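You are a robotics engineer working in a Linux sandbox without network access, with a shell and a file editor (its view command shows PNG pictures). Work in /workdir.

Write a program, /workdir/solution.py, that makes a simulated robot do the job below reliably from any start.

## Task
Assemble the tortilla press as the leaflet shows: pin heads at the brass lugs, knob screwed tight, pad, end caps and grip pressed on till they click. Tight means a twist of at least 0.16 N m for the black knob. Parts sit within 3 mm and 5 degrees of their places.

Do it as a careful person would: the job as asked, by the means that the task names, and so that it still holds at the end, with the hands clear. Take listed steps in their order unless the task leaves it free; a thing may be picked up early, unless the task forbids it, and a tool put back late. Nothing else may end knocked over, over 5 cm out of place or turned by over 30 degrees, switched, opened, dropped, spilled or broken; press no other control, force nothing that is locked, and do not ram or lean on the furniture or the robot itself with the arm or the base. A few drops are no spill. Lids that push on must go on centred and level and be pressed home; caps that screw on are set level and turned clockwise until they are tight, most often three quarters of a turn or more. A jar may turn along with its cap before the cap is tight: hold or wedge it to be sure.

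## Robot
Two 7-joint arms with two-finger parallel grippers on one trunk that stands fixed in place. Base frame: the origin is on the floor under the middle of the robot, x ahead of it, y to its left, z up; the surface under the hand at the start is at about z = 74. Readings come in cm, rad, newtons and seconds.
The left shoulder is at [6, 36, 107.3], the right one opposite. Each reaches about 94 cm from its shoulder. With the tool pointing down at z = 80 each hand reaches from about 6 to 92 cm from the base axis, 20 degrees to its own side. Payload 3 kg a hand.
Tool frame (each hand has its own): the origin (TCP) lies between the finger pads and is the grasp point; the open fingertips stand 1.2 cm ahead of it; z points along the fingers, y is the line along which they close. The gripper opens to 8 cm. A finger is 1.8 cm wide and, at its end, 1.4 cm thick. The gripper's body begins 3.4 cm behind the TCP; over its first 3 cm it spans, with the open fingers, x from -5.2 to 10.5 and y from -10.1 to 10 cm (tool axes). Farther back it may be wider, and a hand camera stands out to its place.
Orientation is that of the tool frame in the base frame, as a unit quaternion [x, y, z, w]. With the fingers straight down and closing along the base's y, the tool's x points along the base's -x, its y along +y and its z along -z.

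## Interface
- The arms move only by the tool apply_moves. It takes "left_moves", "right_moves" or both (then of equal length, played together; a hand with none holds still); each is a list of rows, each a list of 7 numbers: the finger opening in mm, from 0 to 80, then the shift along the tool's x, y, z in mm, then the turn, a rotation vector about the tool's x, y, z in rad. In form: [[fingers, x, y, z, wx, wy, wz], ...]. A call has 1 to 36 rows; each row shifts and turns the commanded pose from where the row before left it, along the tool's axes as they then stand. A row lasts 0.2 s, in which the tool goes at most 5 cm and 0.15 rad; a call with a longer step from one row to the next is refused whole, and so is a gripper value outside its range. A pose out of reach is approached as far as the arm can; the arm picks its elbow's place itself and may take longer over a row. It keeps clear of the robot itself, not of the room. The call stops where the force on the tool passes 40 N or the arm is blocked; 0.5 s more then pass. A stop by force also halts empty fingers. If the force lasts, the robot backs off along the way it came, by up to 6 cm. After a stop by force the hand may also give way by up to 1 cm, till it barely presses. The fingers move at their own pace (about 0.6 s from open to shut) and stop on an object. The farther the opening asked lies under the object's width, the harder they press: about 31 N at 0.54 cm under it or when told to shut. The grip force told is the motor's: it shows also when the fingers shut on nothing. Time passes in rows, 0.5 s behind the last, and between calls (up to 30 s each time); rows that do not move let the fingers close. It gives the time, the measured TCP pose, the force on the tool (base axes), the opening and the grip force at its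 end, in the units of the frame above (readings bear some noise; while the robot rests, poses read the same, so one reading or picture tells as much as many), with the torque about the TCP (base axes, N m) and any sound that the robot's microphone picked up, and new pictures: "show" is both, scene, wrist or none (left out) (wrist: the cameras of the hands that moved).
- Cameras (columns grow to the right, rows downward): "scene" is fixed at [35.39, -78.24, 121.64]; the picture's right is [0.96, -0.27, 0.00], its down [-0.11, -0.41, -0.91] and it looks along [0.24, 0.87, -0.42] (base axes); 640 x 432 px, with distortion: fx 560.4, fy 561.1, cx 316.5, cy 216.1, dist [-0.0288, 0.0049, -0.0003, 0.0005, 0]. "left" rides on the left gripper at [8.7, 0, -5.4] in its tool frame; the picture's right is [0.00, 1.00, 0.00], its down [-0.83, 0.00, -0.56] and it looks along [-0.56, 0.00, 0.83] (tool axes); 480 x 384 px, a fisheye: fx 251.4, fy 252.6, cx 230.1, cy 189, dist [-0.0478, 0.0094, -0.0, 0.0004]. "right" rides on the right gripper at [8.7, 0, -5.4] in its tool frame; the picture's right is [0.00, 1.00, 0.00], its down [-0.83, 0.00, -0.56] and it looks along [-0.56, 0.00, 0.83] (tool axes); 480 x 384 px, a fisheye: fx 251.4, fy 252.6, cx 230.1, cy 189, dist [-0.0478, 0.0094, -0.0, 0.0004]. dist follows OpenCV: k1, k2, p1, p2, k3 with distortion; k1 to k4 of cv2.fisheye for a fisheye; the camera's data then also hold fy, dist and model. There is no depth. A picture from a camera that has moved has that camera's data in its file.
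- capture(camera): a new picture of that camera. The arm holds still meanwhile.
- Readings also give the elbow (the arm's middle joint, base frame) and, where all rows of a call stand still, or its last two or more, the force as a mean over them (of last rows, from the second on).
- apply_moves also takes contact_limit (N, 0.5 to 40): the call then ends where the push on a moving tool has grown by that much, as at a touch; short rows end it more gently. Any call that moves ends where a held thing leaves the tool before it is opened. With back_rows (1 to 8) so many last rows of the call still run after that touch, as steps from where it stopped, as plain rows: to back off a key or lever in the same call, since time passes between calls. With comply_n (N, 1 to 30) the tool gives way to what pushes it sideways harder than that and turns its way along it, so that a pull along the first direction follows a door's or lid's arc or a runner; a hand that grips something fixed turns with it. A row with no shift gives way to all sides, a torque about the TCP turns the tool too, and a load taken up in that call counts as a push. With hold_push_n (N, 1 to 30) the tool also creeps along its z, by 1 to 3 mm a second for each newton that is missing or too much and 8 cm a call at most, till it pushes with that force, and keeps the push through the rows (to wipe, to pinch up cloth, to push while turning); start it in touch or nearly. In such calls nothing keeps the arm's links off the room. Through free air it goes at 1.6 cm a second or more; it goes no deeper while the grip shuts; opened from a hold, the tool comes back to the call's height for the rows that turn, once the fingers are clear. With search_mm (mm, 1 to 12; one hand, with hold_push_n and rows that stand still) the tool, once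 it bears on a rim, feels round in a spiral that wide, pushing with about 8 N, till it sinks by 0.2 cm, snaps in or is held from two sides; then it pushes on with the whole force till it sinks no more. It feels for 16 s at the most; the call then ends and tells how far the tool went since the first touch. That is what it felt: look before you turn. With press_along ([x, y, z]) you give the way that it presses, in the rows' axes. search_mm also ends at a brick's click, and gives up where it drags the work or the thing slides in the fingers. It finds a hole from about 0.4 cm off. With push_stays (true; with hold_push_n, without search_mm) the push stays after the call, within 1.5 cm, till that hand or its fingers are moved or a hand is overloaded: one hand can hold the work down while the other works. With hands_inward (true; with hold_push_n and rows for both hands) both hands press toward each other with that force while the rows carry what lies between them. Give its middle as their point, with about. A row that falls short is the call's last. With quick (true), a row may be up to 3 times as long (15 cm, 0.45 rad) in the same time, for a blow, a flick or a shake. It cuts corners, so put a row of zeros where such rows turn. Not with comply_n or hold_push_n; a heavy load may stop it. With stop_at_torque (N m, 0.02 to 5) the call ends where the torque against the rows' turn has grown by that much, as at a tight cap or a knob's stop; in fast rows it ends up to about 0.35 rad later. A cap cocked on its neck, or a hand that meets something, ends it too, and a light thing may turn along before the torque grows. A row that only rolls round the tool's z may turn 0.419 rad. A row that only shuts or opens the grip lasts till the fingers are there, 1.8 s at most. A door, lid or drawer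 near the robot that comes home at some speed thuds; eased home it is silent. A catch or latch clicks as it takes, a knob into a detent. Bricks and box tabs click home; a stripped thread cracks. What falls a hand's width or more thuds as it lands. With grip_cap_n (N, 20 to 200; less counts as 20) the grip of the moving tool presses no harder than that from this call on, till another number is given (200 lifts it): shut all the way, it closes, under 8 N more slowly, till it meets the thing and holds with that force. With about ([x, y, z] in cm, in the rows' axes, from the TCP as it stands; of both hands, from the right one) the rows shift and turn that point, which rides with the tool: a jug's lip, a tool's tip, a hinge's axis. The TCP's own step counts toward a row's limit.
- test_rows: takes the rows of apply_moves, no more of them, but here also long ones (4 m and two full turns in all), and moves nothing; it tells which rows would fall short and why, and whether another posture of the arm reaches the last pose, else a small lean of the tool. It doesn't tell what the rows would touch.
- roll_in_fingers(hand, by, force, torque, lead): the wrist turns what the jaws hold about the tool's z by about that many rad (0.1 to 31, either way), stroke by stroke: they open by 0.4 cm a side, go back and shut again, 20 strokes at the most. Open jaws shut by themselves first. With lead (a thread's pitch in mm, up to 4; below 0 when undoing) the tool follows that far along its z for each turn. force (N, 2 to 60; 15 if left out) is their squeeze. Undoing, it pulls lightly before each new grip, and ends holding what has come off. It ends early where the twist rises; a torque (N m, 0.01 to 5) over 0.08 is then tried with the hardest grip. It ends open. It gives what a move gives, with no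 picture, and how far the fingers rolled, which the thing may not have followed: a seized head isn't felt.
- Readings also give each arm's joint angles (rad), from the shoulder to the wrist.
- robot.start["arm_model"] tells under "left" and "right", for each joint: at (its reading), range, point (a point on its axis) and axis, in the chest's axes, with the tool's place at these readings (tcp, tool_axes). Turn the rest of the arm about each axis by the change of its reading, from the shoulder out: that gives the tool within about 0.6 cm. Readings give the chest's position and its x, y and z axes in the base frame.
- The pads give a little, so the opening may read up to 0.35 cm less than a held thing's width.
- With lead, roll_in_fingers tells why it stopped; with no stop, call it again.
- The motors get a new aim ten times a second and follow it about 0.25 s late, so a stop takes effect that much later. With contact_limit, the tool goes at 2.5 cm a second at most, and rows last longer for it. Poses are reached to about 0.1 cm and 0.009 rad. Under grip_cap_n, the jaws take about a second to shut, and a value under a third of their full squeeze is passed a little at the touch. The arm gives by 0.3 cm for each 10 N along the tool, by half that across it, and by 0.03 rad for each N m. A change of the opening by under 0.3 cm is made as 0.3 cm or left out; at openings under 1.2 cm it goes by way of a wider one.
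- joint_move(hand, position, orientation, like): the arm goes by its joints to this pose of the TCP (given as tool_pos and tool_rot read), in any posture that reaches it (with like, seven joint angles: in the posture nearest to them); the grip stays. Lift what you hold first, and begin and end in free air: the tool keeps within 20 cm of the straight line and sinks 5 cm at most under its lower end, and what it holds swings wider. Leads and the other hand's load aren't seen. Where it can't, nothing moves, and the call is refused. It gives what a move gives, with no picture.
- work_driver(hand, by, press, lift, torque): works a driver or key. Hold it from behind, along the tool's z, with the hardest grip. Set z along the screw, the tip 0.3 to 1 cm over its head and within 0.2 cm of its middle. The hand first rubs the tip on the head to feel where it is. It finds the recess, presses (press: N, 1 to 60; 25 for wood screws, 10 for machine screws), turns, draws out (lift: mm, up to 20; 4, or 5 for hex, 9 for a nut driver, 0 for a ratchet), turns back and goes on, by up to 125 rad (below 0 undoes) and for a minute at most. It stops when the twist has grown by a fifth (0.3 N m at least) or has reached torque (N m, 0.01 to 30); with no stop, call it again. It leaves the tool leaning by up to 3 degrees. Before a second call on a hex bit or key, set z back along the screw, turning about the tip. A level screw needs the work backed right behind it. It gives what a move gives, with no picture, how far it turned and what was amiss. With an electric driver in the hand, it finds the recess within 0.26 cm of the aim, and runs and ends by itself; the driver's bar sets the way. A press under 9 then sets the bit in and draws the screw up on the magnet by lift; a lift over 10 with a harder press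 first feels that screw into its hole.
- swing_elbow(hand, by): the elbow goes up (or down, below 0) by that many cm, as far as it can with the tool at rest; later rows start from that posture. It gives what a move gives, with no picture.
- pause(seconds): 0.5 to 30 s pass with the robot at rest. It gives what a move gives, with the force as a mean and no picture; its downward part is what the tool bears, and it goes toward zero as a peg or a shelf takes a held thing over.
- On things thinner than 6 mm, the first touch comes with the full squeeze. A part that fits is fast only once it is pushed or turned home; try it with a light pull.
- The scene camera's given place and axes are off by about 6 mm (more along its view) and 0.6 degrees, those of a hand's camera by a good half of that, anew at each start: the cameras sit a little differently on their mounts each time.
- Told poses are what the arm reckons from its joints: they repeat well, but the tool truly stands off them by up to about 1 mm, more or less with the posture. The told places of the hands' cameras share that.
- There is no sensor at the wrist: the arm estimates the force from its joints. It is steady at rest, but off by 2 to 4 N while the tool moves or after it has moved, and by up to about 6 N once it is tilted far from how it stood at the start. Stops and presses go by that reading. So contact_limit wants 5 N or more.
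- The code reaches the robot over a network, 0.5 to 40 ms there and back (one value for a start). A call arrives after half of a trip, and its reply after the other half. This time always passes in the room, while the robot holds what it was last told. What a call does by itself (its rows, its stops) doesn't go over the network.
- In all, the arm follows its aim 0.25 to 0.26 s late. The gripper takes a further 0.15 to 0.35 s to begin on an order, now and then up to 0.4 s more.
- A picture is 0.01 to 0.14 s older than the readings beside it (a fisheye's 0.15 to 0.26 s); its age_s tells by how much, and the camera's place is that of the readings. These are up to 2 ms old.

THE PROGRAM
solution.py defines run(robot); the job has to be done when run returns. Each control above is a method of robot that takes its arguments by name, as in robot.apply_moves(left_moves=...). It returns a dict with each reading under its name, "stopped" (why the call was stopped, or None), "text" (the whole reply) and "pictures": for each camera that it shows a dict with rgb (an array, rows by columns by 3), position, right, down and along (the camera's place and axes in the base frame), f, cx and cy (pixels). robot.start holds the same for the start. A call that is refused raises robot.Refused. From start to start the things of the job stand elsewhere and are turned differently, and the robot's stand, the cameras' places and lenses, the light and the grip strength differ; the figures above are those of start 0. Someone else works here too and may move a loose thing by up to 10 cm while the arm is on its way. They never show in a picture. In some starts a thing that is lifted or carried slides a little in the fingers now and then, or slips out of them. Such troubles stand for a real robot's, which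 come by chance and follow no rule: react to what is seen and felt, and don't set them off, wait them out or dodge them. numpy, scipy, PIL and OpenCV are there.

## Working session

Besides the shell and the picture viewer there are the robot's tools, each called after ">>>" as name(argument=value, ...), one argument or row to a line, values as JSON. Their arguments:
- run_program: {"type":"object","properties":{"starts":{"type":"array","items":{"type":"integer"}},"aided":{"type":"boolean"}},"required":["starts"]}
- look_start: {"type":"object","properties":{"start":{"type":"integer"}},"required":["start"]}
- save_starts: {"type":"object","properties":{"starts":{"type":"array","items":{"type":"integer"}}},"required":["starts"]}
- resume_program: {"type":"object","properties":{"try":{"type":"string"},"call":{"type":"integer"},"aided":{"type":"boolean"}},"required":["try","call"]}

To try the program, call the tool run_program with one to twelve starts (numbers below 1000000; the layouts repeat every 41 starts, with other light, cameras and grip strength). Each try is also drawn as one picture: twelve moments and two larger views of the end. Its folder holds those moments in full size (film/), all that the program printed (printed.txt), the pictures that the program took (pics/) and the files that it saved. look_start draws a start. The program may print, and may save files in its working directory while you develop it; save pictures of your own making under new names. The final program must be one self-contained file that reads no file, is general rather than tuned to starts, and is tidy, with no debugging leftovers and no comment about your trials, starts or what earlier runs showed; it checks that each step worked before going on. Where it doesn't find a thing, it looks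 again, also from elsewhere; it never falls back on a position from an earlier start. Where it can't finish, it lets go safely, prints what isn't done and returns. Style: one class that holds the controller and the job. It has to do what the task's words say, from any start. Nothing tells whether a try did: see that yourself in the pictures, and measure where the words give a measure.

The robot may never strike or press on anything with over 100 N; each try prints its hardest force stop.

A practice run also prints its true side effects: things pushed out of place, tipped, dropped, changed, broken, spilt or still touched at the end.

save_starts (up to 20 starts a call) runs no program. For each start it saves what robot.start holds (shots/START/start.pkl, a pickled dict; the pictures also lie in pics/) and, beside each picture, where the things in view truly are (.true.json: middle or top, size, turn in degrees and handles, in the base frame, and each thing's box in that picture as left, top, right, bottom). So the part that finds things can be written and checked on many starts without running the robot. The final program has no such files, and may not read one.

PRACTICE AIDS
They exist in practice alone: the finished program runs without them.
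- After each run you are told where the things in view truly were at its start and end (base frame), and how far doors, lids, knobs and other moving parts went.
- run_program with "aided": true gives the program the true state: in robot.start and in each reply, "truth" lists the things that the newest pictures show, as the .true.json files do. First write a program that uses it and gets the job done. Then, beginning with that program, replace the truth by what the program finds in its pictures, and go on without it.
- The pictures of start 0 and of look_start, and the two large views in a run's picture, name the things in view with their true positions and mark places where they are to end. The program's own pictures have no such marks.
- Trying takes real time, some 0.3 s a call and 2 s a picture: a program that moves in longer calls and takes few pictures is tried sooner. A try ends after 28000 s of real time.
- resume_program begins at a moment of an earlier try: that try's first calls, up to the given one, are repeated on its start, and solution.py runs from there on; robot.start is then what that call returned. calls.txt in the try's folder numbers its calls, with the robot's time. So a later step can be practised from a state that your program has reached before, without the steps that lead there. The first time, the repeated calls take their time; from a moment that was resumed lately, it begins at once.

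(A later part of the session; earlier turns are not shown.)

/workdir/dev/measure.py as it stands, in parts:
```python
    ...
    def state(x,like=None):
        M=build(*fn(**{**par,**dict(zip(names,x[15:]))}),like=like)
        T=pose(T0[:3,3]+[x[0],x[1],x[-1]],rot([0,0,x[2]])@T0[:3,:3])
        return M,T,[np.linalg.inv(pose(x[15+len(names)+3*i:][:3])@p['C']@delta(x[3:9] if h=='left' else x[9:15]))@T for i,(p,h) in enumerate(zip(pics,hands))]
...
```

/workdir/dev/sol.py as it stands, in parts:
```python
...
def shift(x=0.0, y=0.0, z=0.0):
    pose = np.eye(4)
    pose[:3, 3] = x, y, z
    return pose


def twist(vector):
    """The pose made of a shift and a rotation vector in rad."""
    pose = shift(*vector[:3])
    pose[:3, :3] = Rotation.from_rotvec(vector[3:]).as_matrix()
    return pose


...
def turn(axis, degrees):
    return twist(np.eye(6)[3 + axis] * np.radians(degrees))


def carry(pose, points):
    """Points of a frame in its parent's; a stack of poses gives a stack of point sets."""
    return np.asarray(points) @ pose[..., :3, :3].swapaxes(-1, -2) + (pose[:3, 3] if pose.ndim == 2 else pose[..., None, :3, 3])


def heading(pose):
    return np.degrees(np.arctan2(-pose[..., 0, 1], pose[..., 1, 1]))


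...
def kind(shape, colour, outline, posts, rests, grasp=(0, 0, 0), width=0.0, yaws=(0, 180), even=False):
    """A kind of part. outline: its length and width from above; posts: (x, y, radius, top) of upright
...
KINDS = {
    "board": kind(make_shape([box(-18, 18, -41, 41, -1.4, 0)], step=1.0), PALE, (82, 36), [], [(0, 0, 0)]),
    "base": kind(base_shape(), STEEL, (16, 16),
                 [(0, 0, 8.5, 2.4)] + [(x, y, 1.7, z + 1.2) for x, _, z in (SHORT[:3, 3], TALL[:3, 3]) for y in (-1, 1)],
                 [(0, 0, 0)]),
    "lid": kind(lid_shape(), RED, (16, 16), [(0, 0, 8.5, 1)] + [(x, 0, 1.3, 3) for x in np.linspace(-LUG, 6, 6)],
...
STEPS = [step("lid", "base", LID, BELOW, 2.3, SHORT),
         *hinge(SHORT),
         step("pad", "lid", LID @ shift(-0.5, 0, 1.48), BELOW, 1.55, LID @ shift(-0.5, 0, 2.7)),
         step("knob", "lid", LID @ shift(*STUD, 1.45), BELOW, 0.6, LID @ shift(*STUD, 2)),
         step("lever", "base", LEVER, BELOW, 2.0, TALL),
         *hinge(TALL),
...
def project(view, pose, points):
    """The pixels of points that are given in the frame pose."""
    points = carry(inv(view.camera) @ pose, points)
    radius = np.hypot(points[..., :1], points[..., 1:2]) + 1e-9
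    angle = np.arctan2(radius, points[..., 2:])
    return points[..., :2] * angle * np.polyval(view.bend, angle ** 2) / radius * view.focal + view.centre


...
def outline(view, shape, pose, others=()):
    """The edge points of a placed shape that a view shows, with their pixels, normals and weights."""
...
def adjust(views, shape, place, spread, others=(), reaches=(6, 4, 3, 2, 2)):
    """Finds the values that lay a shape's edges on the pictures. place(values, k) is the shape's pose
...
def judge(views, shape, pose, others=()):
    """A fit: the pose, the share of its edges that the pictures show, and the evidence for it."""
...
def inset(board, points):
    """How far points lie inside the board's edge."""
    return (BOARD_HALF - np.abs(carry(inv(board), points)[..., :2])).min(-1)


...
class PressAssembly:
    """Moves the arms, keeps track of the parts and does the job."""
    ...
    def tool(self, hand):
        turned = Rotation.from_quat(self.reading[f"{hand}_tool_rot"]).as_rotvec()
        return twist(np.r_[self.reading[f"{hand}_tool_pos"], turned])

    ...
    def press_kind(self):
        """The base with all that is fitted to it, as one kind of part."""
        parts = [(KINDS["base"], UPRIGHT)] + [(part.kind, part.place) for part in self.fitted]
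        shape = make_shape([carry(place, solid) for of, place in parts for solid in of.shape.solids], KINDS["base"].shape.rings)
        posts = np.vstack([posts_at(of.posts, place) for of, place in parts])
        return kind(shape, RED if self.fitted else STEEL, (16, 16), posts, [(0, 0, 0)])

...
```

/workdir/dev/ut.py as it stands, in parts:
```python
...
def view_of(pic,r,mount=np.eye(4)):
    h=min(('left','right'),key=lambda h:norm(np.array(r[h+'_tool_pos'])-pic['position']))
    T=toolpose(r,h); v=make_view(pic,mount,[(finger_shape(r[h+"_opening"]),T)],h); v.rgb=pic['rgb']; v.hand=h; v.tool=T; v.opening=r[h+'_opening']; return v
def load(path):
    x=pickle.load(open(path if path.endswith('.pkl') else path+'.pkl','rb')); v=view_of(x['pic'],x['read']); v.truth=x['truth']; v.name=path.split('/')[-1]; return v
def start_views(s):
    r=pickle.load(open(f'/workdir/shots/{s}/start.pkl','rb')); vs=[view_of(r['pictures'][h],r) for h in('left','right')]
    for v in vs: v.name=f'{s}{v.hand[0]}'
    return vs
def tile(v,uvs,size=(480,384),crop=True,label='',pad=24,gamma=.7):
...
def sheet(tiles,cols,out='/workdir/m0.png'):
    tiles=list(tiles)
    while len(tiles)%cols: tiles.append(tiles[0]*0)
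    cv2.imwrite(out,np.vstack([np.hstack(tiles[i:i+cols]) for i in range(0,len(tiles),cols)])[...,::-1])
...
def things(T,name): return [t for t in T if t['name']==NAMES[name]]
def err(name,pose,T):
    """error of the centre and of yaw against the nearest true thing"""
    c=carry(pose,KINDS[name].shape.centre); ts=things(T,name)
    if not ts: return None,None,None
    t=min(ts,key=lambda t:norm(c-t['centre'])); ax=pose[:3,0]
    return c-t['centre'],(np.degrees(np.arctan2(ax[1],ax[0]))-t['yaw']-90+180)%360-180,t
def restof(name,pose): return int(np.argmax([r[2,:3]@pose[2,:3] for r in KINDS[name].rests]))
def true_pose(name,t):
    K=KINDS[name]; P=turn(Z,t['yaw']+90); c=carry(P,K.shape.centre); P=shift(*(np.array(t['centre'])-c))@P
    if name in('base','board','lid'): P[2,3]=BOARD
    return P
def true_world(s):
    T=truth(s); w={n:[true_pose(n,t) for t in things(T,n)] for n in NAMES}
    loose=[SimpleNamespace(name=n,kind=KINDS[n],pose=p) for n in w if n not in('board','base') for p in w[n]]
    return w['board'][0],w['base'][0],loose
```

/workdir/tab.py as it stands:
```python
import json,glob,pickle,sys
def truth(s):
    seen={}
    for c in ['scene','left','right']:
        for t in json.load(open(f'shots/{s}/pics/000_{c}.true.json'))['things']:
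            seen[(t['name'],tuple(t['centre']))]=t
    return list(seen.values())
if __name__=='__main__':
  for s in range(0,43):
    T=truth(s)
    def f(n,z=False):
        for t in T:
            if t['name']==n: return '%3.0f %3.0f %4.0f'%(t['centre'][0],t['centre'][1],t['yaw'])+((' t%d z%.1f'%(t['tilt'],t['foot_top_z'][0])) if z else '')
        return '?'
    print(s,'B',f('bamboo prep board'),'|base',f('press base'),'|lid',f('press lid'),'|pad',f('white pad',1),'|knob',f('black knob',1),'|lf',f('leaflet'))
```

```bash
cd /workdir; grep -v "joint t" runs/024_start38/log.txt | sed -n '10,110p' | cut -c1-250
```

```text
> place_base @14
 track press ['v006'] share 0.73 err [ 0.02 -0.15  0.11] dyaw -0.2 tilt 0
 .20 r apply {'contact_limit': 9} at [69.15 -6.28 80.59] F [-1.1, -0.7, -0.5] op 6.3
 fingers r 0.0 4.3
 .22 r apply {'contact_limit': 25} at [66.82  8.33 81.41] F [-3.1, -0.7, -6.5] op 4.3
 .23 r apply {'contact_limit': 20} at [66.86  8.49 81.06] F [-4.7, 0.1, 0.2] op 4.3
 fingers r 6.3 6.3
 .25 r apply {'contact_limit': 7} at [66.84  8.34 84.19] F [-2.3, -1.4, -1.5] op 6.3
 > locate press @25
  find press v008 | share 0.48 at [59.21  1.02 75.81] h 43 up 1.00 err [-0.08  0.01  0.41] dyaw -1.5 tilt 0
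> calibrate right @36
mount [-0.12  0.25 -0.75  0.01  0.1   0.1 ] err [ 0.07 -0.24  0.41] dyaw -0.2 tilt 0
> calibrate left @55
mount [ 0.15  0.11  0.08  0.25  0.03 -0.02] err [-0.04  0.05  0.41] dyaw -0.5 tilt 0
> do_step lid @74
 > locate lid @74
  find lid v018 | share 0.48 at [62.18 22.9  75.75] h 150 up 1.00 err [-0.12  0.06  0.35] dyaw 0.4 tilt 0
 > pick left lid @82
  track lid ['v019'] share 0.60 err [-0.18  0.15  0.63] dyaw 0.3 tilt 0
  .88 l apply {'contact_limit': 9} at [62.63 22.71 78.3 ] F [-0.1, 0.6, 0.6] op 3.6
  fingers l 0.0 1.59
 > line_up lid @90
  hold ['v020'] share 0.59 [-0.15 -0.06  0.19  0.4   0.24  0.  ] err [0.03 0.14 0.8 ] dyaw -0.3 tilt 1
  .95 l apply {'contact_limit': 9} at [58.93  0.61 84.19] F [-0.1, 0.0, -5.0] op 1.59
  hold ['v021'] share 0.61 [-0.14 -0.08  0.25 -0.21  0.03  0.05] err [0.04 0.15 0.75] dyaw -0.4 tilt 0
 > lower lid @96
  home_in l [-0.01  0.04 -0.04 -0.19 -0.1  -0.09]
  .99 l apply {'contact_limit': 7} at [59.03  0.65 81.12] F [0.5, 1.5, -4.4] op 1.59 stopped in row 17 (left hand): the force on the tool changed by as much as was asked; the commanded pose now lies on the row's line, as far along as t
 short_by 0.36
 fingers l 2.5 2.49
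 .101 l apply {'contact_limit': 7} at [58.97  0.68 84.59] F [0.8, -0.2, -0.3] op 2.49
 > inspect lid @101
  track press ['v022', 'v023'] share 0.46 err [ 0.15 -0.22  0.43] dyaw -0.5 tilt 0
  measure lid ['v022', 'v023'] share 0.46 misfit [ 0.04  0.05  0.01 -0.06  0.07  0.33] err [ 0.18 -0.06  0.42] dyaw -0.4 tilt 0
  measure lid ['v022', 'v023'] share 0.46 misfit [ 0.06  0.04  0.02 -0.08  0.21  0.47] err [ 0.2  -0.05  0.43] dyaw -0.3 tilt 0
> do_step pin @112
 > locate pin @112
  find pin v025 | share 0.51 at [ 44.54 -31.21  76.28] h 89 up 1.00 err [ 0.07 -1.07 -0.95] dyaw 178.3 tilt 90
 > pick right pin @120
  !! SETBACK the pin isn't where it was
> recover @122
 > locate press @123
  find press v028 | share 0.49 at [59.15  0.83 75.82] h 44 up 1.00 err [-0.16 -0.17  0.42] dyaw -1.0 tilt 0
> do_step pin @134
 > locate pin @134
  find pin v030 | share 0.52 at [ 44.55 -30.57  76.99] h 91 up 1.00 err [-0.   -0.42 -0.01] dyaw -179.8 tilt 90
 > pick right pin @145
  track pin ['v031'] share 0.48 err [-0.04  0.3  -0.  ] dyaw 179.7 tilt 90
  .149 r apply {'contact_limit': 9} at [ 44.52 -30.75  77.39] F [-1.5, 0.3, 0.5] op 3.67
  fingers r 0.0 1.66
 > line_up pin @151
  hold ['v032'] share 0.51 [-0.23  0.05 -0.2  -0.   -3.84 -0.17] err [-0.47  0.34  0.43] dyaw 179.2 tilt 90
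  track press ['v032'] share 0.56 err [ 0.1  -0.47  0.62] dyaw -0.8 tilt 0
  measure lid ['v032'] share 0.60 misfit [-0.1  -0.02 -0.03 -0.3   0.21 -0.19] err [ 0.15 -0.27  0.66] dyaw -0.5 tilt 0
  .157 r apply {'contact_limit': 9} at [ 59.34 -13.95  80.16] F [0.1, -0.7, -1.0] op 1.66
  hold ['v033'] share 0.57 [ 0.53  0.06 -0.72 -0.02 -8.53 -0.1 ] err [-0.   -0.18  1.19] dyaw -165.2 tilt 94
  track press ['v032', 'v033'] share 0.56 err [ 0.18 -0.34  0.71] dyaw -0.3 tilt 0
  measure lid ['v032', 'v033'] share 0.56 misfit [-0.16  0.   -0.09 -0.23 -0.01 -0.35] err [ 0.14 -0.28  0.69] dyaw -0.4 tilt 0
 > slide_in pin @158
  home_in r [-0.06 -0.03 -0.01  0.25 -0.06  0.27]
  .160 r apply {'contact_limit': 6} at [ 57.91 -12.31  79.78] F [-0.4, -1.7, -1.5] op 1.66 stopped in row 9 (right hand): the force on the tool changed by as much as was asked; the commanded pose now lies on the row's line, as far along as t
 short_by 5.38
 !! SETBACK the pin didn't go in
> recover @161
 > locate press @162
  hold ['v034'] share 0.54 [-0.02  0.08 -0.61 -0.02  0.68 -0.06] err [-0.2  -0.41  0.68] dyaw -166.4 tilt 93
  hold ['v035'] share 0.37 [ 0.01 -0.02 -0.48 -0.06  0.25  0.19] err [0.32 0.18 0.52] dyaw -167.0 tilt 93
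  find press v035 | share 0.45 at [59.45  0.9  75.76] h 44 up 1.00 err [ 0.15 -0.09  0.36] dyaw 0.4 tilt 0
> do_step pin @170
 > line_up pin @170
  hold ['v036'] share 0.54 [ 0.03  0.07 -0.48 -0.05 -0.05 -0.04] err [-0.3   0.14  0.56] dyaw -166.5 tilt 93
  track press ['v036'] share 0.60 err [ 0.16 -0.3   0.7 ] dyaw 0.4 tilt 0
  measure lid ['v036'] share 0.57 misfit [-0.14 -0.02 -0.08 -0.33 -0.04 -0.53] err [ 0.17 -0.27  0.65] dyaw -0.1 tilt 0
  .176 r apply {'contact_limit': 9} at [ 59.2  -13.7   79.89] F [-0.9, -0.8, 0.0] op 1.68
  hold ['v037'] share 0.51 [ 0.04  0.09 -0.51 -0.05 -0.19 -0.11] err [-0.26  0.07  0.61] dyaw -165.5 tilt 93
  track press ['v036', 'v037'] share 0.56 err [ 0.15 -0.32  0.77] dyaw 0.5 tilt 0
  measure lid ['v036', 'v037'] share 0.54 misfit [-0.16  0.01 -0.13 -0.17 -0.23 -0.46] err [ 0.18 -0.27  0.7 ] dyaw 0.1 tilt 0
 > slide_in pin @177
  home_in r [ 0.05 -0.01  0.03 -0.39 -0.17 -0.34]
  .180 r apply {'contact_limit': 6} at [ 57.55 -12.23  80.07] F [0.6, -0.4, -0.5] op 1.68
  hold ['v038'] share 0.52 [ 0.04  0.09 -0.51 -0.06  0.61 -0.16] err [-0.32  0.1   0.59] dyaw -158.0 tilt 94
  .182 r apply {'contact_limit': 6} at [ 56.56 -11.27  80.04] F [3.7, -3.5, -3.3] op 1.68
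  hold ['v039'] share 0.46 [ 0.05  0.09 -0.59 -0.06 -0.02 -0.17] err [-0.29  0.09  0.83] dyaw -154.6 tilt 95
  .184 r apply {'contact_limit': 6} at [ 55.49 -10.12  80.01] F [0.7, -6.7, -2.9] op 1.68
  hold ['v040'] share 0.42 [ 0.07  0.09 -0.6  -0.07  0.06 -0.23] err [-0.28  0.11  0.78] dyaw -156.8 tilt 95
  .186 r apply {'contact_limit': 6} at [54.95 -9.72 80.  ] F [-3.8, -1.5, -0.4] op 1.68 stopped in row 8 (right hand): the force on the tool changed by as much as was asked; the commanded pose now lies on the row's line, as far along as t
 short_by 1.20
 !! SETBACK the pin didn't go in
> recover @187
 > put_down @188
  hold ['v041'] share 0.08 [ 0.07  0.09 -0.6  -0.07  0.06 -0.23] err [0.05 0.21 0.83] dyaw -160.3 tilt 95
  .193 r apply {'contact_limit': 6} at [ 64.32 -17.16  76.67] F [-0.6, -1.1, -0.5] op 1.68 stopped in row 16 (right hand): the force on the tool changed by as much as was asked; the commanded pose now lies on the row's line, as far along as 
  fingers r 2.6 2.58
  .195 r apply {'contact_limit': 7} at [ 64.3  -17.16  80.16] F [0.0, 0.6, -1.2] op 2.58
 > locate press @195
  find press v043 | share 0.45 at [58.9   1.83 75.8 ] h 40 up 1.00 err [0.12 0.23 0.4 ] dyaw -0.2 tilt 0
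> do_step pin @206
 > locate pin @206
  find pin v045 | share 0.49 at [ 81.13 -15.17  74.91] h -85 up 1.00 err [15.42 -2.8  -1.42] dyaw 55.5 tilt 95
  find pin v047 | share 0.37 at [80.22 -6.47 75.1 ] h -103 up 0.00 err [14.32  8.23  1.35] dyaw -35.8 tilt 95
  find pin v049 | share 0.54 at [ 81.11 -22.84  74.9 ] h 90 up 1.00 err [15.21 -5.8  -1.43] dyaw -128.9 tilt 95
```

```bash
cd /workdir; python3 - <<'E'
p='dev/ut.py'; s=open(p).read()
a=s.index("def load(path)"); b=s.index("def start_views")
s=s[:a]+'''def load(path,mount=None):
    x=pickle.load(open(path if path.endswith('.pkl') else path+'.pkl','rb')); st=x.get('state')
    if x['pic']['rgb'].ndim<3: x['pic']['rgb']=cv2.imdecode(x['pic']['rgb'],1)
    if isinstance(mount,dict): mount=mount[st['hand']]
    v=view_of(x['pic'],x['read'],mount if mount is not None else st['mount'] if st else np.eye(4)); v.truth=x['truth']; v.name=path.split('/')[-1][:4]; v.state=st; v.read=x['read']; v.pic=x['pic']; return v
def V(run,*ns,mount=None):
    d=glob.glob('/workdir/runs/%03d_*'%run)[0] if isinstance(run,int) else glob.glob('/workdir/runs/%s*'%run)[0]
    return [load('%s/v%03d'%(d,n),mount) for n in ns]
DEG=np.repeat([1,57.3],3)
'''+s[b:]
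open(p,'w').write(s)
E
cat > /tmp/a.py <<'E'
from ut import *
I=np.eye(4); shape=KINDS['base'].shape
def calib(views,P,slip=.03,zfree=1e-3):
    def base(values): return P @ twist([*values[:2], values[-1], 0, 0, values[2]])
    def place(values, k):
        return views[k].camera @ inv(twist(values[3:9])) @ inv(views[k].camera) @ shift(*values[9 + 3 * k:12 + 3 * k]) @ base(values)
    spread = [1, 1, 0.1] + [0.3] * 3 + [0.006] * 3 + [slip] * 12+[zfree]
    values = adjust(views, shape, place, spread, reaches=(14, 12, 10, 8, 6, 5, 4, 3, 2, 2))
    print('mount',values[3:9]*DEG,'slips',values[9:],'shares',np.array([judge([view], shape, place(values, k)).share for k, view in enumerate(views)]),'pose',base(values)[:3,3],heading(base(values)))
    return twist(values[3:9]),base(values),[project(v,place(values,k),outline(v,shape,place(values,k)).points) for k,v in enumerate(views)]
M={}; tiles=[]
for ns in ((9,10,11,12),(13,14,15,16)):
    vs=V(24,*ns,mount=I); t=things(vs[0].truth,'base')[0]; print(t)
    P=true_pose('base',t)
    calib(vs,P,zfree=1); calib(vs,P,slip=.1); calib(vs,P,slip=.003)
    M[vs[0].hand],B,px=calib(vs,P)
    tiles+=[tile(v,p,size=(480,384),pad=10) for v,p in zip(vs,px)]
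pickle.dump(M,open('/tmp/M24.pkl','wb'))
sheet(tiles[:6],3)
E
./py /tmp/a.py
```

```text
{'name': 'press base', 'centre': [59.3, 1.0, 79.3], 'size': [17.0, 23.2, 7.8], 'yaw': -45.0, 'tilt': 0, 'foot_top_z': [75.4, 83.2]}
mount [-0.12 -0.14 -0.13  0.09  0.11  0.1 ] slips [-0.01 -0.01  0.01  0.01 -0.01 -0.01  0.    0.01  0.   -0.    0.01 -0.   -0.35] shares [0.6  0.5  0.62 0.5 ] pose [59.37  0.77 75.05] 44.828705998606175
mount [-0.14  0.03 -0.35 -0.09  0.11  0.11] slips [-0.11 -0.06 -0.01  0.05 -0.05 -0.08  0.05  0.01 -0.03  0.01  0.1   0.08 -0.  ] shares [0.6  0.55 0.62 0.57] pose [59.39  0.79 75.4 ] 44.78834679410559
mount [-0.12 -0.   -0.41 -0.04  0.11  0.1 ] slips [-0. -0.  0.  0. -0. -0.  0.  0. -0.  0.  0. -0. -0.] shares [0.59 0.48 0.62 0.49] pose [59.37  0.77 75.4 ] 44.809925947569475
mount [-0.12  0.04 -0.41  0.06  0.11  0.1 ] slips [-0.01 -0.01  0.01  0.01 -0.01 -0.01  0.    0.01  0.   -0.    0.01 -0.   -0.  ] shares [0.6  0.5  0.62 0.5 ] pose [59.37  0.77 75.4 ] 44.8175819815405
{'name': 'press base', 'centre': [59.3, 1.0, 79.3], 'size': [17.0, 23.2, 7.8], 'yaw': -45.0, 'tilt': 0, 'foot_top_z': [75.4, 83.2]}
mount [ 0.15  0.1   0.11  0.27  0.04 -0.01] slips [-0.01  0.    0.    0.    0.   -0.   -0.01 -0.    0.02  0.01 -0.   -0.02  0.38] shares [0.63 0.52 0.6  0.51] pose [59.26  1.05 75.78] 44.49312689989404
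mount [ 0.17 -0.11  0.35  0.12  0.01 -0.04] slips [-0.    0.01  0.08 -0.01  0.   -0.1  -0.01 -0.01  0.12  0.03 -0.   -0.06  0.  ] shares [0.62 0.53 0.6  0.53] pose [59.25  1.05 75.4 ] 44.59515021169125
mount [ 0.13 -0.11  0.43  0.32  0.09  0.03] slips [-0.  0. -0.  0. -0. -0. -0. -0.  0.  0. -0. -0.  0.] shares [0.63 0.52 0.6  0.49] pose [59.25  1.05 75.4 ] 44.45048657742589
mount [ 0.15 -0.09  0.42  0.32  0.04 -0.01] slips [-0.01  0.    0.    0.    0.   -0.   -0.01 -0.    0.02  0.01 -0.   -0.01  0.  ] shares [0.63 0.52 0.6  0.51] pose [59.26  1.05 75.4 ] 44.49564528611733
```

View /workdir/m0.png

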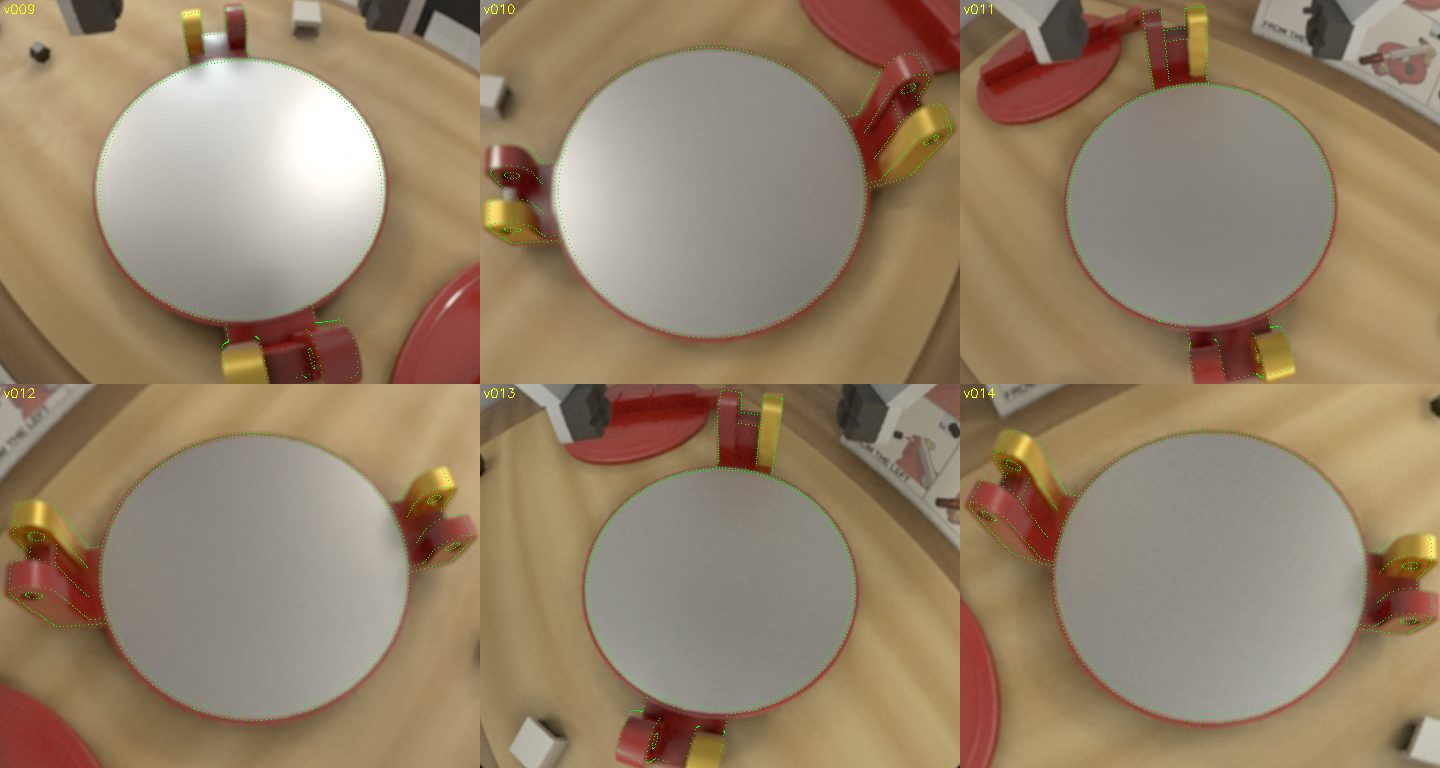

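```bash
cd /workdir; grep -v "joint t" runs/024_start38/log.txt | sed -n '110,400p' | grep -E "find|track (pin|cap)|hold|SETB|short|measure (pin|cap)" | cut -c1-170 | head -90; cat > /tmp/a.py <<'E'
from ut import *
M=pickle.load(open('/tmp/M24.pkl','rb'))
vs=V(24,24,25,29,30,31,32,33,37,38,39,40,44,mount=M); tiles=[]
for v in vs:
    held=v.state['held']
    if held: px=[project(v,v.tool@held[2],outline(v,KINDS['pin'].shape,v.tool@held[2]).points)]; tiles.append(tile(v,px,size=(360,320),pad=110))
    else:
        P=true_pose('pin',min(things(v.truth,'pin'),key=lambda t:t['centre'][0])); P=P@shift(2.35)@turn(Z,180)@shift(-2.35); tiles.append(tile(v,[project(v,P,outline(v,KINDS['pin'].shape,P).points)],size=(360,320),pad=30))
sheet(tiles,4)
E
./py /tmp/a.py
```

```text
  find pin v049 | share 0.54 at [ 81.11 -22.84  74.9 ] h 90 up 1.00 err [15.21 -5.8  -1.43] dyaw -128.9 tilt 95
   find press v052
   find lever v052 | share 0.63 at [ 33.85 -40.94  74.8 ] h 90 up 1.00 err [-23.85   0.86  -1.4 ] dyaw 89.0 tilt 90
   find grip v052 | share 0.62 at [ 64.9  -35.19  76.7 ] h 1 up 1.00 err [ 0.51 -0.39  0.  ] dyaw -0.2 tilt 90
   find knob v052 | share 0.66 at [42.24 27.64 75.41] h 80 up 1.00 err [-0.16  0.34 -0.01] dyaw -38.2 tilt 0
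   find pad v052 | share 0.47 at [43.64 -2.87 75.4 ] h 27 up 1.00 err [-0.16  0.03  0.  ] dyaw 177.7 tilt 0
   find pin v052 | share 0.41 at [ 51.75 -24.48  76.3 ] h -87 up 1.00 err [ 0.86  0.88 -0.93] dyaw 1.7 tilt 90 | share 0.48 at [ 66.49 -12.55  76.3 ] h -114 up 1.00 err [
   find cap v052 | share 0.53 at [ 60.36 -21.38  76.2 ] h -81 up 1.00 err [ 0.46  0.   -0.  ] dyaw 98.9 tilt 90 | share 0.48 at [ 66.6  -26.95  76.2 ] h 98 up 1.00 err [ 
   find press v055 | share 0.41 at [58.75  1.7  75.79] h 40 up 1.00 err [-0.07  0.1   0.39] dyaw 0.2 tilt 0
   find lever v055 | share 0.63 at [ 33.85 -40.94  74.8 ] h 90 up 1.00 err [-23.85   0.86  -1.4 ] dyaw 89.0 tilt 90
   find grip v055 | share 0.57 at [ 64.67 -35.19  76.72] h 1 up 1.00 err [ 0.28 -0.39  0.02] dyaw -0.3 tilt 90
   find knob v055 | share 0.66 at [42.24 27.64 75.41] h 80 up 1.00 err [-0.16  0.34 -0.01] dyaw -38.2 tilt 0
   find pad v055 | share 0.47 at [43.64 -2.87 75.4 ] h 27 up 1.00 err [-0.16  0.03  0.  ] dyaw 177.7 tilt 0
   find pin v055 | share 0.49 at [ 50.8  -30.26  77.  ] h 89 up 1.00 err [-0.17 -0.21  0.  ] dyaw 178.3 tilt 90 | share 0.49 at [ 64.39 -16.65  77.  ] h 61 up 1.00 err [-
   find cap v055 | share 0.51 at [ 66.29 -26.95  76.2 ] h -83 up 1.00 err [ 0.29 -0.16  0.  ] dyaw 97.3 tilt 90 | share 0.49 at [ 60.04 -21.39  76.21] h -81 up 1.00 err [
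  !! SETBACK the pin had to be searched for
  find press v057 | share 0.46 at [58.94  1.8  75.81] h 40 up 1.00 err [0.16 0.21 0.41] dyaw -0.1 tilt 0
  find pin v059 | share 0.54 at [ 51.1  -30.2   77.01] h 91 up 1.00 err [ 0.07 -0.15  0.01] dyaw 179.8 tilt 90
  track pin ['v060'] share 0.50 err [-0.01  0.26  0.02] dyaw -179.3 tilt 90
  hold ['v061'] share 0.57 [-0.07  0.05 -0.33  0.   -3.   -0.14] err [-0.29  0.24  0.56] dyaw -179.0 tilt 90
  hold ['v062'] share 0.50 [-0.04  0.06 -0.33 -0.   -3.1  -0.13] err [-0.32  0.2   0.61] dyaw -167.8 tilt 93
  hold ['v063'] share 0.43 [-0.04  0.05 -0.36 -0.01 -2.21 -0.09] err [-0.3   0.18  0.53] dyaw -162.0 tilt 95
  hold ['v064'] share 0.39 [-0.03  0.07 -0.45 -0.01 -2.43 -0.08] err [-0.34  0.2   0.82] dyaw -158.9 tilt 96
 short_by 3.26
 !! SETBACK the pin didn't go in
  hold ['v065'] share 0.48 [-0.04  0.14 -0.57 -0.   -2.15 -0.14] err [-0.2  -0.38  0.95] dyaw -159.0 tilt 95
  hold ['v066'] share 0.09 [-0.04  0.14 -0.57 -0.   -2.15 -0.14] err [0.19 0.24 0.93] dyaw -158.7 tilt 95
  find press v066 | share 0.43 at [58.96  1.57 75.77] h 40 up 1.00 err [ 0.27 -0.03  0.37] dyaw 0.5 tilt 0
  hold ['v067'] share 0.41 [-0.04  0.09 -0.48 -0.03 -0.53 -0.03] err [-0.29  0.17  0.76] dyaw -152.4 tilt 96
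  hold ['v068'] share 0.46 [-0.02  0.09 -0.54 -0.03  0.18 -0.07] err [-0.26  0.11  0.78] dyaw -147.8 tilt 96
  hold ['v069'] share 0.43 [-0.03  0.09 -0.67 -0.04  1.41 -0.05] err [-0.22  0.06  0.85] dyaw -151.4 tilt 95
  hold ['v070'] share 0.42 [-0.    0.08 -0.69 -0.05  0.57 -0.03] err [-0.23  0.09  0.81] dyaw -158.3 tilt 94
 short_by 2.60
 !! SETBACK the pin didn't go in
  hold ['v071'] share 0.43 [ 0.    0.05 -0.58 -0.07  1.81  0.03] err [-0.04  0.15  0.65] dyaw -160.5 tilt 93
  find press v073 | share 0.44 at [58.84  1.93 75.8 ] h 39 up 1.00 err [0.26 0.22 0.4 ] dyaw -0.1 tilt 0
  find pin v075 | share 0.48 at [ 54.96 -16.91  76.32] h 92 up 1.00 err [ 0.08 -0.17 -0.01] dyaw -149.3 tilt 95
  track pin ['v076'] share 0.47 err [ 0.01  0.29 -0.01] dyaw -150.3 tilt 95
  hold ['v077'] share 0.49 [-0.11  0.06 -0.49 -0.01  2.23 -0.12] err [-0.28  0.2   0.58] dyaw -154.1 tilt 94
  hold ['v078'] share 0.49 [-0.1   0.07 -0.53 -0.01  1.7  -0.21] err [-0.27  0.15  0.61] dyaw -168.0 tilt 92
  hold ['v079'] share 0.46 [-0.12  0.08 -0.7  -0.03  3.2  -0.24] err [-0.32  0.12  0.65] dyaw -161.9 tilt 93
  hold ['v080'] share 0.39 [-0.1   0.08 -0.7  -0.02  2.64 -0.22] err [-0.25  0.15  0.78] dyaw -166.0 tilt 92
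 short_by 2.36
 !! SETBACK the pin didn't go in
  hold ['v081'] share 0.51 [-0.11  0.11 -0.72 -0.    4.34 -0.22] err [-0.1  -0.34  0.7 ] dyaw -146.0 tilt 96
  hold ['v082'] share 0.26 [-0.12  0.02 -0.69 -0.02  5.07 -0.01] err [0.28 0.2  0.62] dyaw -145.8 tilt 96
  find press v082 | share 0.49 at [58.64  1.53 75.9 ] h 38 up 1.00 err [ 0.05 -0.17  0.5 ] dyaw -0.5 tilt 0
  hold ['v083'] share 0.53 [-0.1   0.08 -0.77 -0.    3.8  -0.11] err [-0.03 -0.11  0.75] dyaw -153.3 tilt 95
  hold ['v084'] share 0.56 [-0.07  0.09 -0.81  0.    3.7  -0.13] err [-0.01 -0.19  0.8 ] dyaw -176.5 tilt 90
  hold ['v085'] share 0.53 [-0.07  0.1  -0.86  0.01  4.27 -0.15] err [-0.01 -0.2   0.83] dyaw -174.5 tilt 91
  hold ['v086'] share 0.48 [-0.05  0.11 -0.87  0.02  4.43 -0.13] err [-0.06 -0.19  0.86] dyaw -176.5 tilt 91
  hold ['v087'] share 0.43 [-0.02  0.09 -0.88 -0.01  4.56 -0.12] err [ 0.   -0.2   0.87] dyaw -172.5 tilt 91
 short_by -0.01
  measure pin ['v088', 'v089'] share 0.29 misfit [-0.06 -0.01  0.02 -0.   -0.   -0.41] err [-0.17  0.11  0.62] dyaw -178.0 tilt 90
  find cap v091 | share 0.50 at [ 66.02 -27.25  76.21] h -92 up 1.00 err [ 0.02 -0.47  0.01] dyaw 88.1 tilt 90
  track cap ['v092'] share 0.74 err [0.03 0.1  0.02] dyaw 91.3 tilt 90
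  hold ['v093'] share 0.13 [ 0.02  0.    0.01 -0.   -0.25  0.  ] err [-0.1   0.1  -0.02] dyaw -81.8 tilt 89
  hold ['v094'] share 0.44 [-0.42  0.06 -0.18 -0.   -3.04 -0.01] err [-0.42  0.46  0.22] dyaw 25.2 tilt 90
 short_by 0.53
 !! SETBACK the cap didn't go in
  hold ['v095'] share 0.50 [-0.41  0.11 -0.34  0.02 -2.54 -0.03] err [-0.42 -0.53  0.35] dyaw -97.0 tilt 89
  hold ['v096'] share 0.22 [-0.41  0.11 -0.34  0.02 -2.54 -0.03] err [0.42 0.45 0.42] dyaw -88.3 tilt 89
  find press v096 | share 0.42 at [58.54  2.13 75.81] h 42 up 1.00 err [-0.15  0.34  0.41] dyaw 3.2 tilt 0
  hold ['v097'] share 0.66 [ 0.29  0.11 -0.66  0.08  0.77 -0.01] err [-0.03 -0.22  0.74] dyaw -81.0 tilt 89
  hold ['v098'] share 0.66 [ 0.25  0.08 -0.67  0.07  0.86 -0.  ] err [ 0.04 -0.17  0.74] dyaw -98.8 tilt 89
  hold ['v099'] share 0.38 [-0.51  0.1  -0.47  0.07 13.63 -0.03] err [-0.46  0.29  0.57] dyaw -95.3 tilt 88
 short_by 0.59
 !! SETBACK the cap didn't go in
  hold ['v100'] share 0.63 [-0.19  0.14 -0.44  0.14  0.44 -0.01] err [-0.18 -0.43  0.46] dyaw -77.9 tilt 89
  hold ['v101'] share 0.18 [-0.19  0.14 -0.44  0.14  0.44 -0.01] err [0.16 0.3  0.53] dyaw -84.1 tilt 89
  find press v101 | share 0.42 at [58.53  2.07 75.75] h 42 up 1.00 err [-0.16  0.27  0.35] dyaw 3.1 tilt 0
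  hold ['v102'] share 0.55 [-0.12  0.09 -0.38  0.15 -0.28 -0.01] err [-0.3   0.14  0.46] dyaw -79.6 tilt 89
  hold ['v103'] share 0.67 [-0.04  0.09 -0.44  0.15 -1.39 -0.02] err [-0.16  0.03  0.48] dyaw -133.9 tilt 90
 short_by 0.17
  measure cap ['v104', 'v105'] share 0.14 misfit [-0.  0. -0. -0. -0. -0.] err [ 2.32 -0.17  3.42] dyaw 8.7 tilt 180
  measure pin ['v106'] share 0.21 misfit [-0.06 -0.01  0.02 -0.   -0.   -0.41] err [-0.99  0.8   0.67] dyaw 176.3 tilt 88
  measure cap ['v106'] share 0.10 misfit [-0.  0. -0. -0.  0.  0.] err [ 2.13 -0.35  3.58] dyaw 9.7 tilt 180
  !! SETBACK a finger landed on the pin's head or on the cap
  find press v108 | share 0.39 at [58.4   2.49 75.75] h 42 up 1.00 err [-0.28  0.69  0.35] dyaw 3.3 tilt 0
  measure cap ['v109', 'v110'] share 0.13 misfit [-0.  0. -0. -0.  0.  0.] err [ 2.32 -0.22  3.39] dyaw 10.3 tilt 180
  measure pin ['v111'] share 0.18 misfit [-0.06 -0.01  0.02 -0.   -0.   -0.41] err [-0.99  0.8   0.64] dyaw 176.4 tilt 88
  measure cap ['v111'] share 0.10 misfit [-0.  0. -0.  0.  0.  0.] err [ 2.12 -0.35  3.54] dyaw 9.8 tilt 180
  !! SETBACK a finger landed on the pin's head or on the cap
  find press v113 | share 0.39 at [58.38  2.57 75.72] h 43 up 1.00 err [-0.31  0.77  0.32] dyaw 3.8 tilt 0
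  measure cap ['v114', 'v115'] share 0.11 misfit [-0.  0.  0.  0.  0.  0.] err [ 2.33 -0.22  3.39] dyaw 10.3 tilt 180
  measure pin ['v116'] share 0.16 misfit [-0.06 -0.01  0.02 -0.   -0.   -0.41] err [-1.    0.77  0.66] dyaw 176.3 tilt 88
  measure cap ['v116'] share 0.07 misfit [-0.  0. -0. -0.  0.  0.] err [ 2.11 -0.38  3.56] dyaw 9.7 tilt 180
  !! SETBACK a finger landed on the pin's head or on the cap
  find press v118 | share 0.43 at [58.15  2.38 75.8 ] h 43 up 1.00 err [-0.54  0.58  0.4 ] dyaw 3.9 tilt 0
  measure cap ['v119', 'v120'] share 0.13 misfit [-0.  0. -0.  0.  0.  0.] err [ 2.3  -0.21  3.35] dyaw 10.3 tilt 180
```

View /workdir/m0.png

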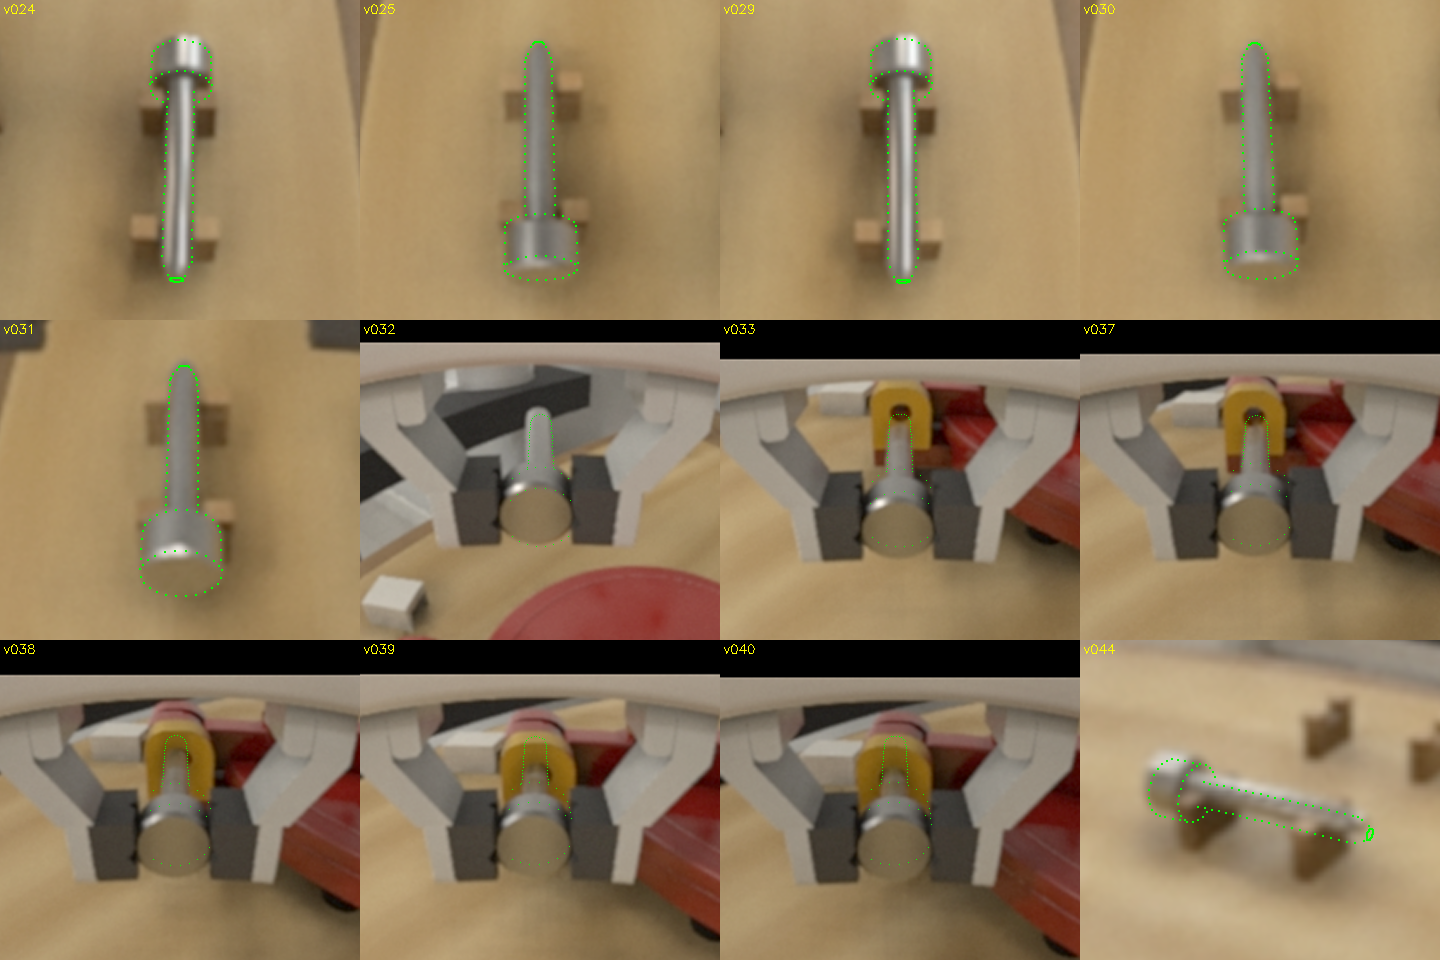

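```bash
cd /workdir; cat >> dev/ut.py <<'E'
def job_of(v,press=None):
    st=v.state; j=PressAssembly.__new__(PressAssembly); j.board=st['board']; j.cradles=[]; j.held=None; j.reading=v.read
    j.loose=[SimpleNamespace(name=n,kind=KINDS[n],pose=p) for n,p in st['loose']]
    j.fitted=[SimpleNamespace(name=n,kind=KINDS[n],place=p,step=STEPS[k]) for k,(n,p) in enumerate(st['fitted'])]
    j.press=None if st['press'] is None else SimpleNamespace(name='press',kind=j.press_kind(),pose=st['press'] if press is None else press)
    if st['held']: j.held=SimpleNamespace(part=SimpleNamespace(name=st['held'][0],kind=KINDS[st['held'][0]]),hand=st['held'][1],hold=st['held'][2])
    return j
def show(name,f,T):
    e,dy,t=err('base' if name=='press' else name,f.pose,T)
    if e is None: return 'share %.2f no truth'%f.share
    if name in('press','base'): e=e-[0,0,.6]
    return 'share %.2f ev %.0f rest %d err %s dyaw %.1f tilt %s'%(f.share,f.evidence,restof('base' if name=='press' else name,f.pose),e,dy,t['tilt'])
E
cat > /tmp/a.py <<'E'
from ut import *
for s in range(41):
    b,base,loose=true_world(s)
    o=[(p.name,np.round(carry(inv(b),carry(p.pose,p.kind.shape.centre))[:2],1)) for p in loose if inset(b,carry(p.pose,p.kind.shape.centre))<1.5]
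    if o: print(s,o)
E
./py /tmp/a.py; cat dev/t2.py
```

```text
0 [('knob', array([-16.7,  24.5]))]
1 [('knob', array([-22.4,  36.5]))]
2 [('pad', array([-17. ,  13.8]))]
4 [('knob', array([-9.1, 45.4]))]
5 [('pad', array([-20.1,  14.4]))]
7 [('pad', array([-19.9,  22.2]))]
10 [('pad', array([-16.7,   9.4]))]
11 [('knob', array([-17.8,  29.2]))]
12 [('knob', array([-20.5,  26.4]))]
15 [('knob', array([-17.1,  32.2]))]
16 [('pad', array([-17.2,   9.8]))]
18 [('pad', array([-17. ,  14.6]))]
20 [('knob', array([-16.6,  24. ])), ('pad', array([-19. ,  13.5]))]
22 [('knob', array([-17.6,  40.6]))]
24 [('knob', array([-17.6,  34.9]))]
27 [('knob', array([-14.2,  39.6]))]
29 [('knob', array([-17.4,  40.7])), ('pad', array([-16.7,  16.4]))]
33 [('knob', array([-11.9,  45.9]))]
34 [('knob', array([-16.5,  24.9])), ('pad', array([-16.7,  13.4]))]
35 [('knob', array([-12.6,  45.1])), ('pad', array([-16.9,  19.6]))]
40 [('knob', array([-17.8,  25.7]))]
from ut import *
for s in range(int(sys.argv[1]),int(sys.argv[2])):
    vs=start_views(s); T=truth(s); t0=time.time(); K=KINDS['board']
    f=max((settle(vs,K,p,BOARD) for r,p in spots(vs,K,shift(60,0,BOARD),(40,70),1.)[:2]),key=lambda f:f.evidence)
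    board=f.pose; e,y,_=err('board',board,T); line=f'{s} board {norm(e[:2]):.1f} {(y+90)%180-90:.1f} {f.share:.2f}'
    bodies=[]
    for name,n in KIT.items():
        K=KINDS[name]; h=carry(K.rests[0],K.shape.centre)[2]
        sp=spots(vs,K,board@shift(z=h*(.6 if name=='base' else 1)),BOARD_HALF+6,.25 if K.shape.radius<8 else .4,bodies)[:n+1]
        fits=[(settle(vs,K,p,BOARD if on_board(board,p) else TABLE,bodies),r) for r,p in sp]
        line+=f' |{name}'
        for f,r in fits:
            e,y,t=err(name,f.pose,T)
            line+=f' [{r:.1f} {f.share:.2f}'+(f' e{norm(e[:2]):.1f} y{y:.0f} r{restof(name,f.pose)}]' if e is not None and norm(e)<3 else ' X]')
        fits.sort(key=lambda fr:-fr[0].share*fr[1])
        bodies+=[(K.shape,f.pose) for f,r in fits[:n]]
    print(line,'%.0fs'%(time.time()-t0),flush=True)
```

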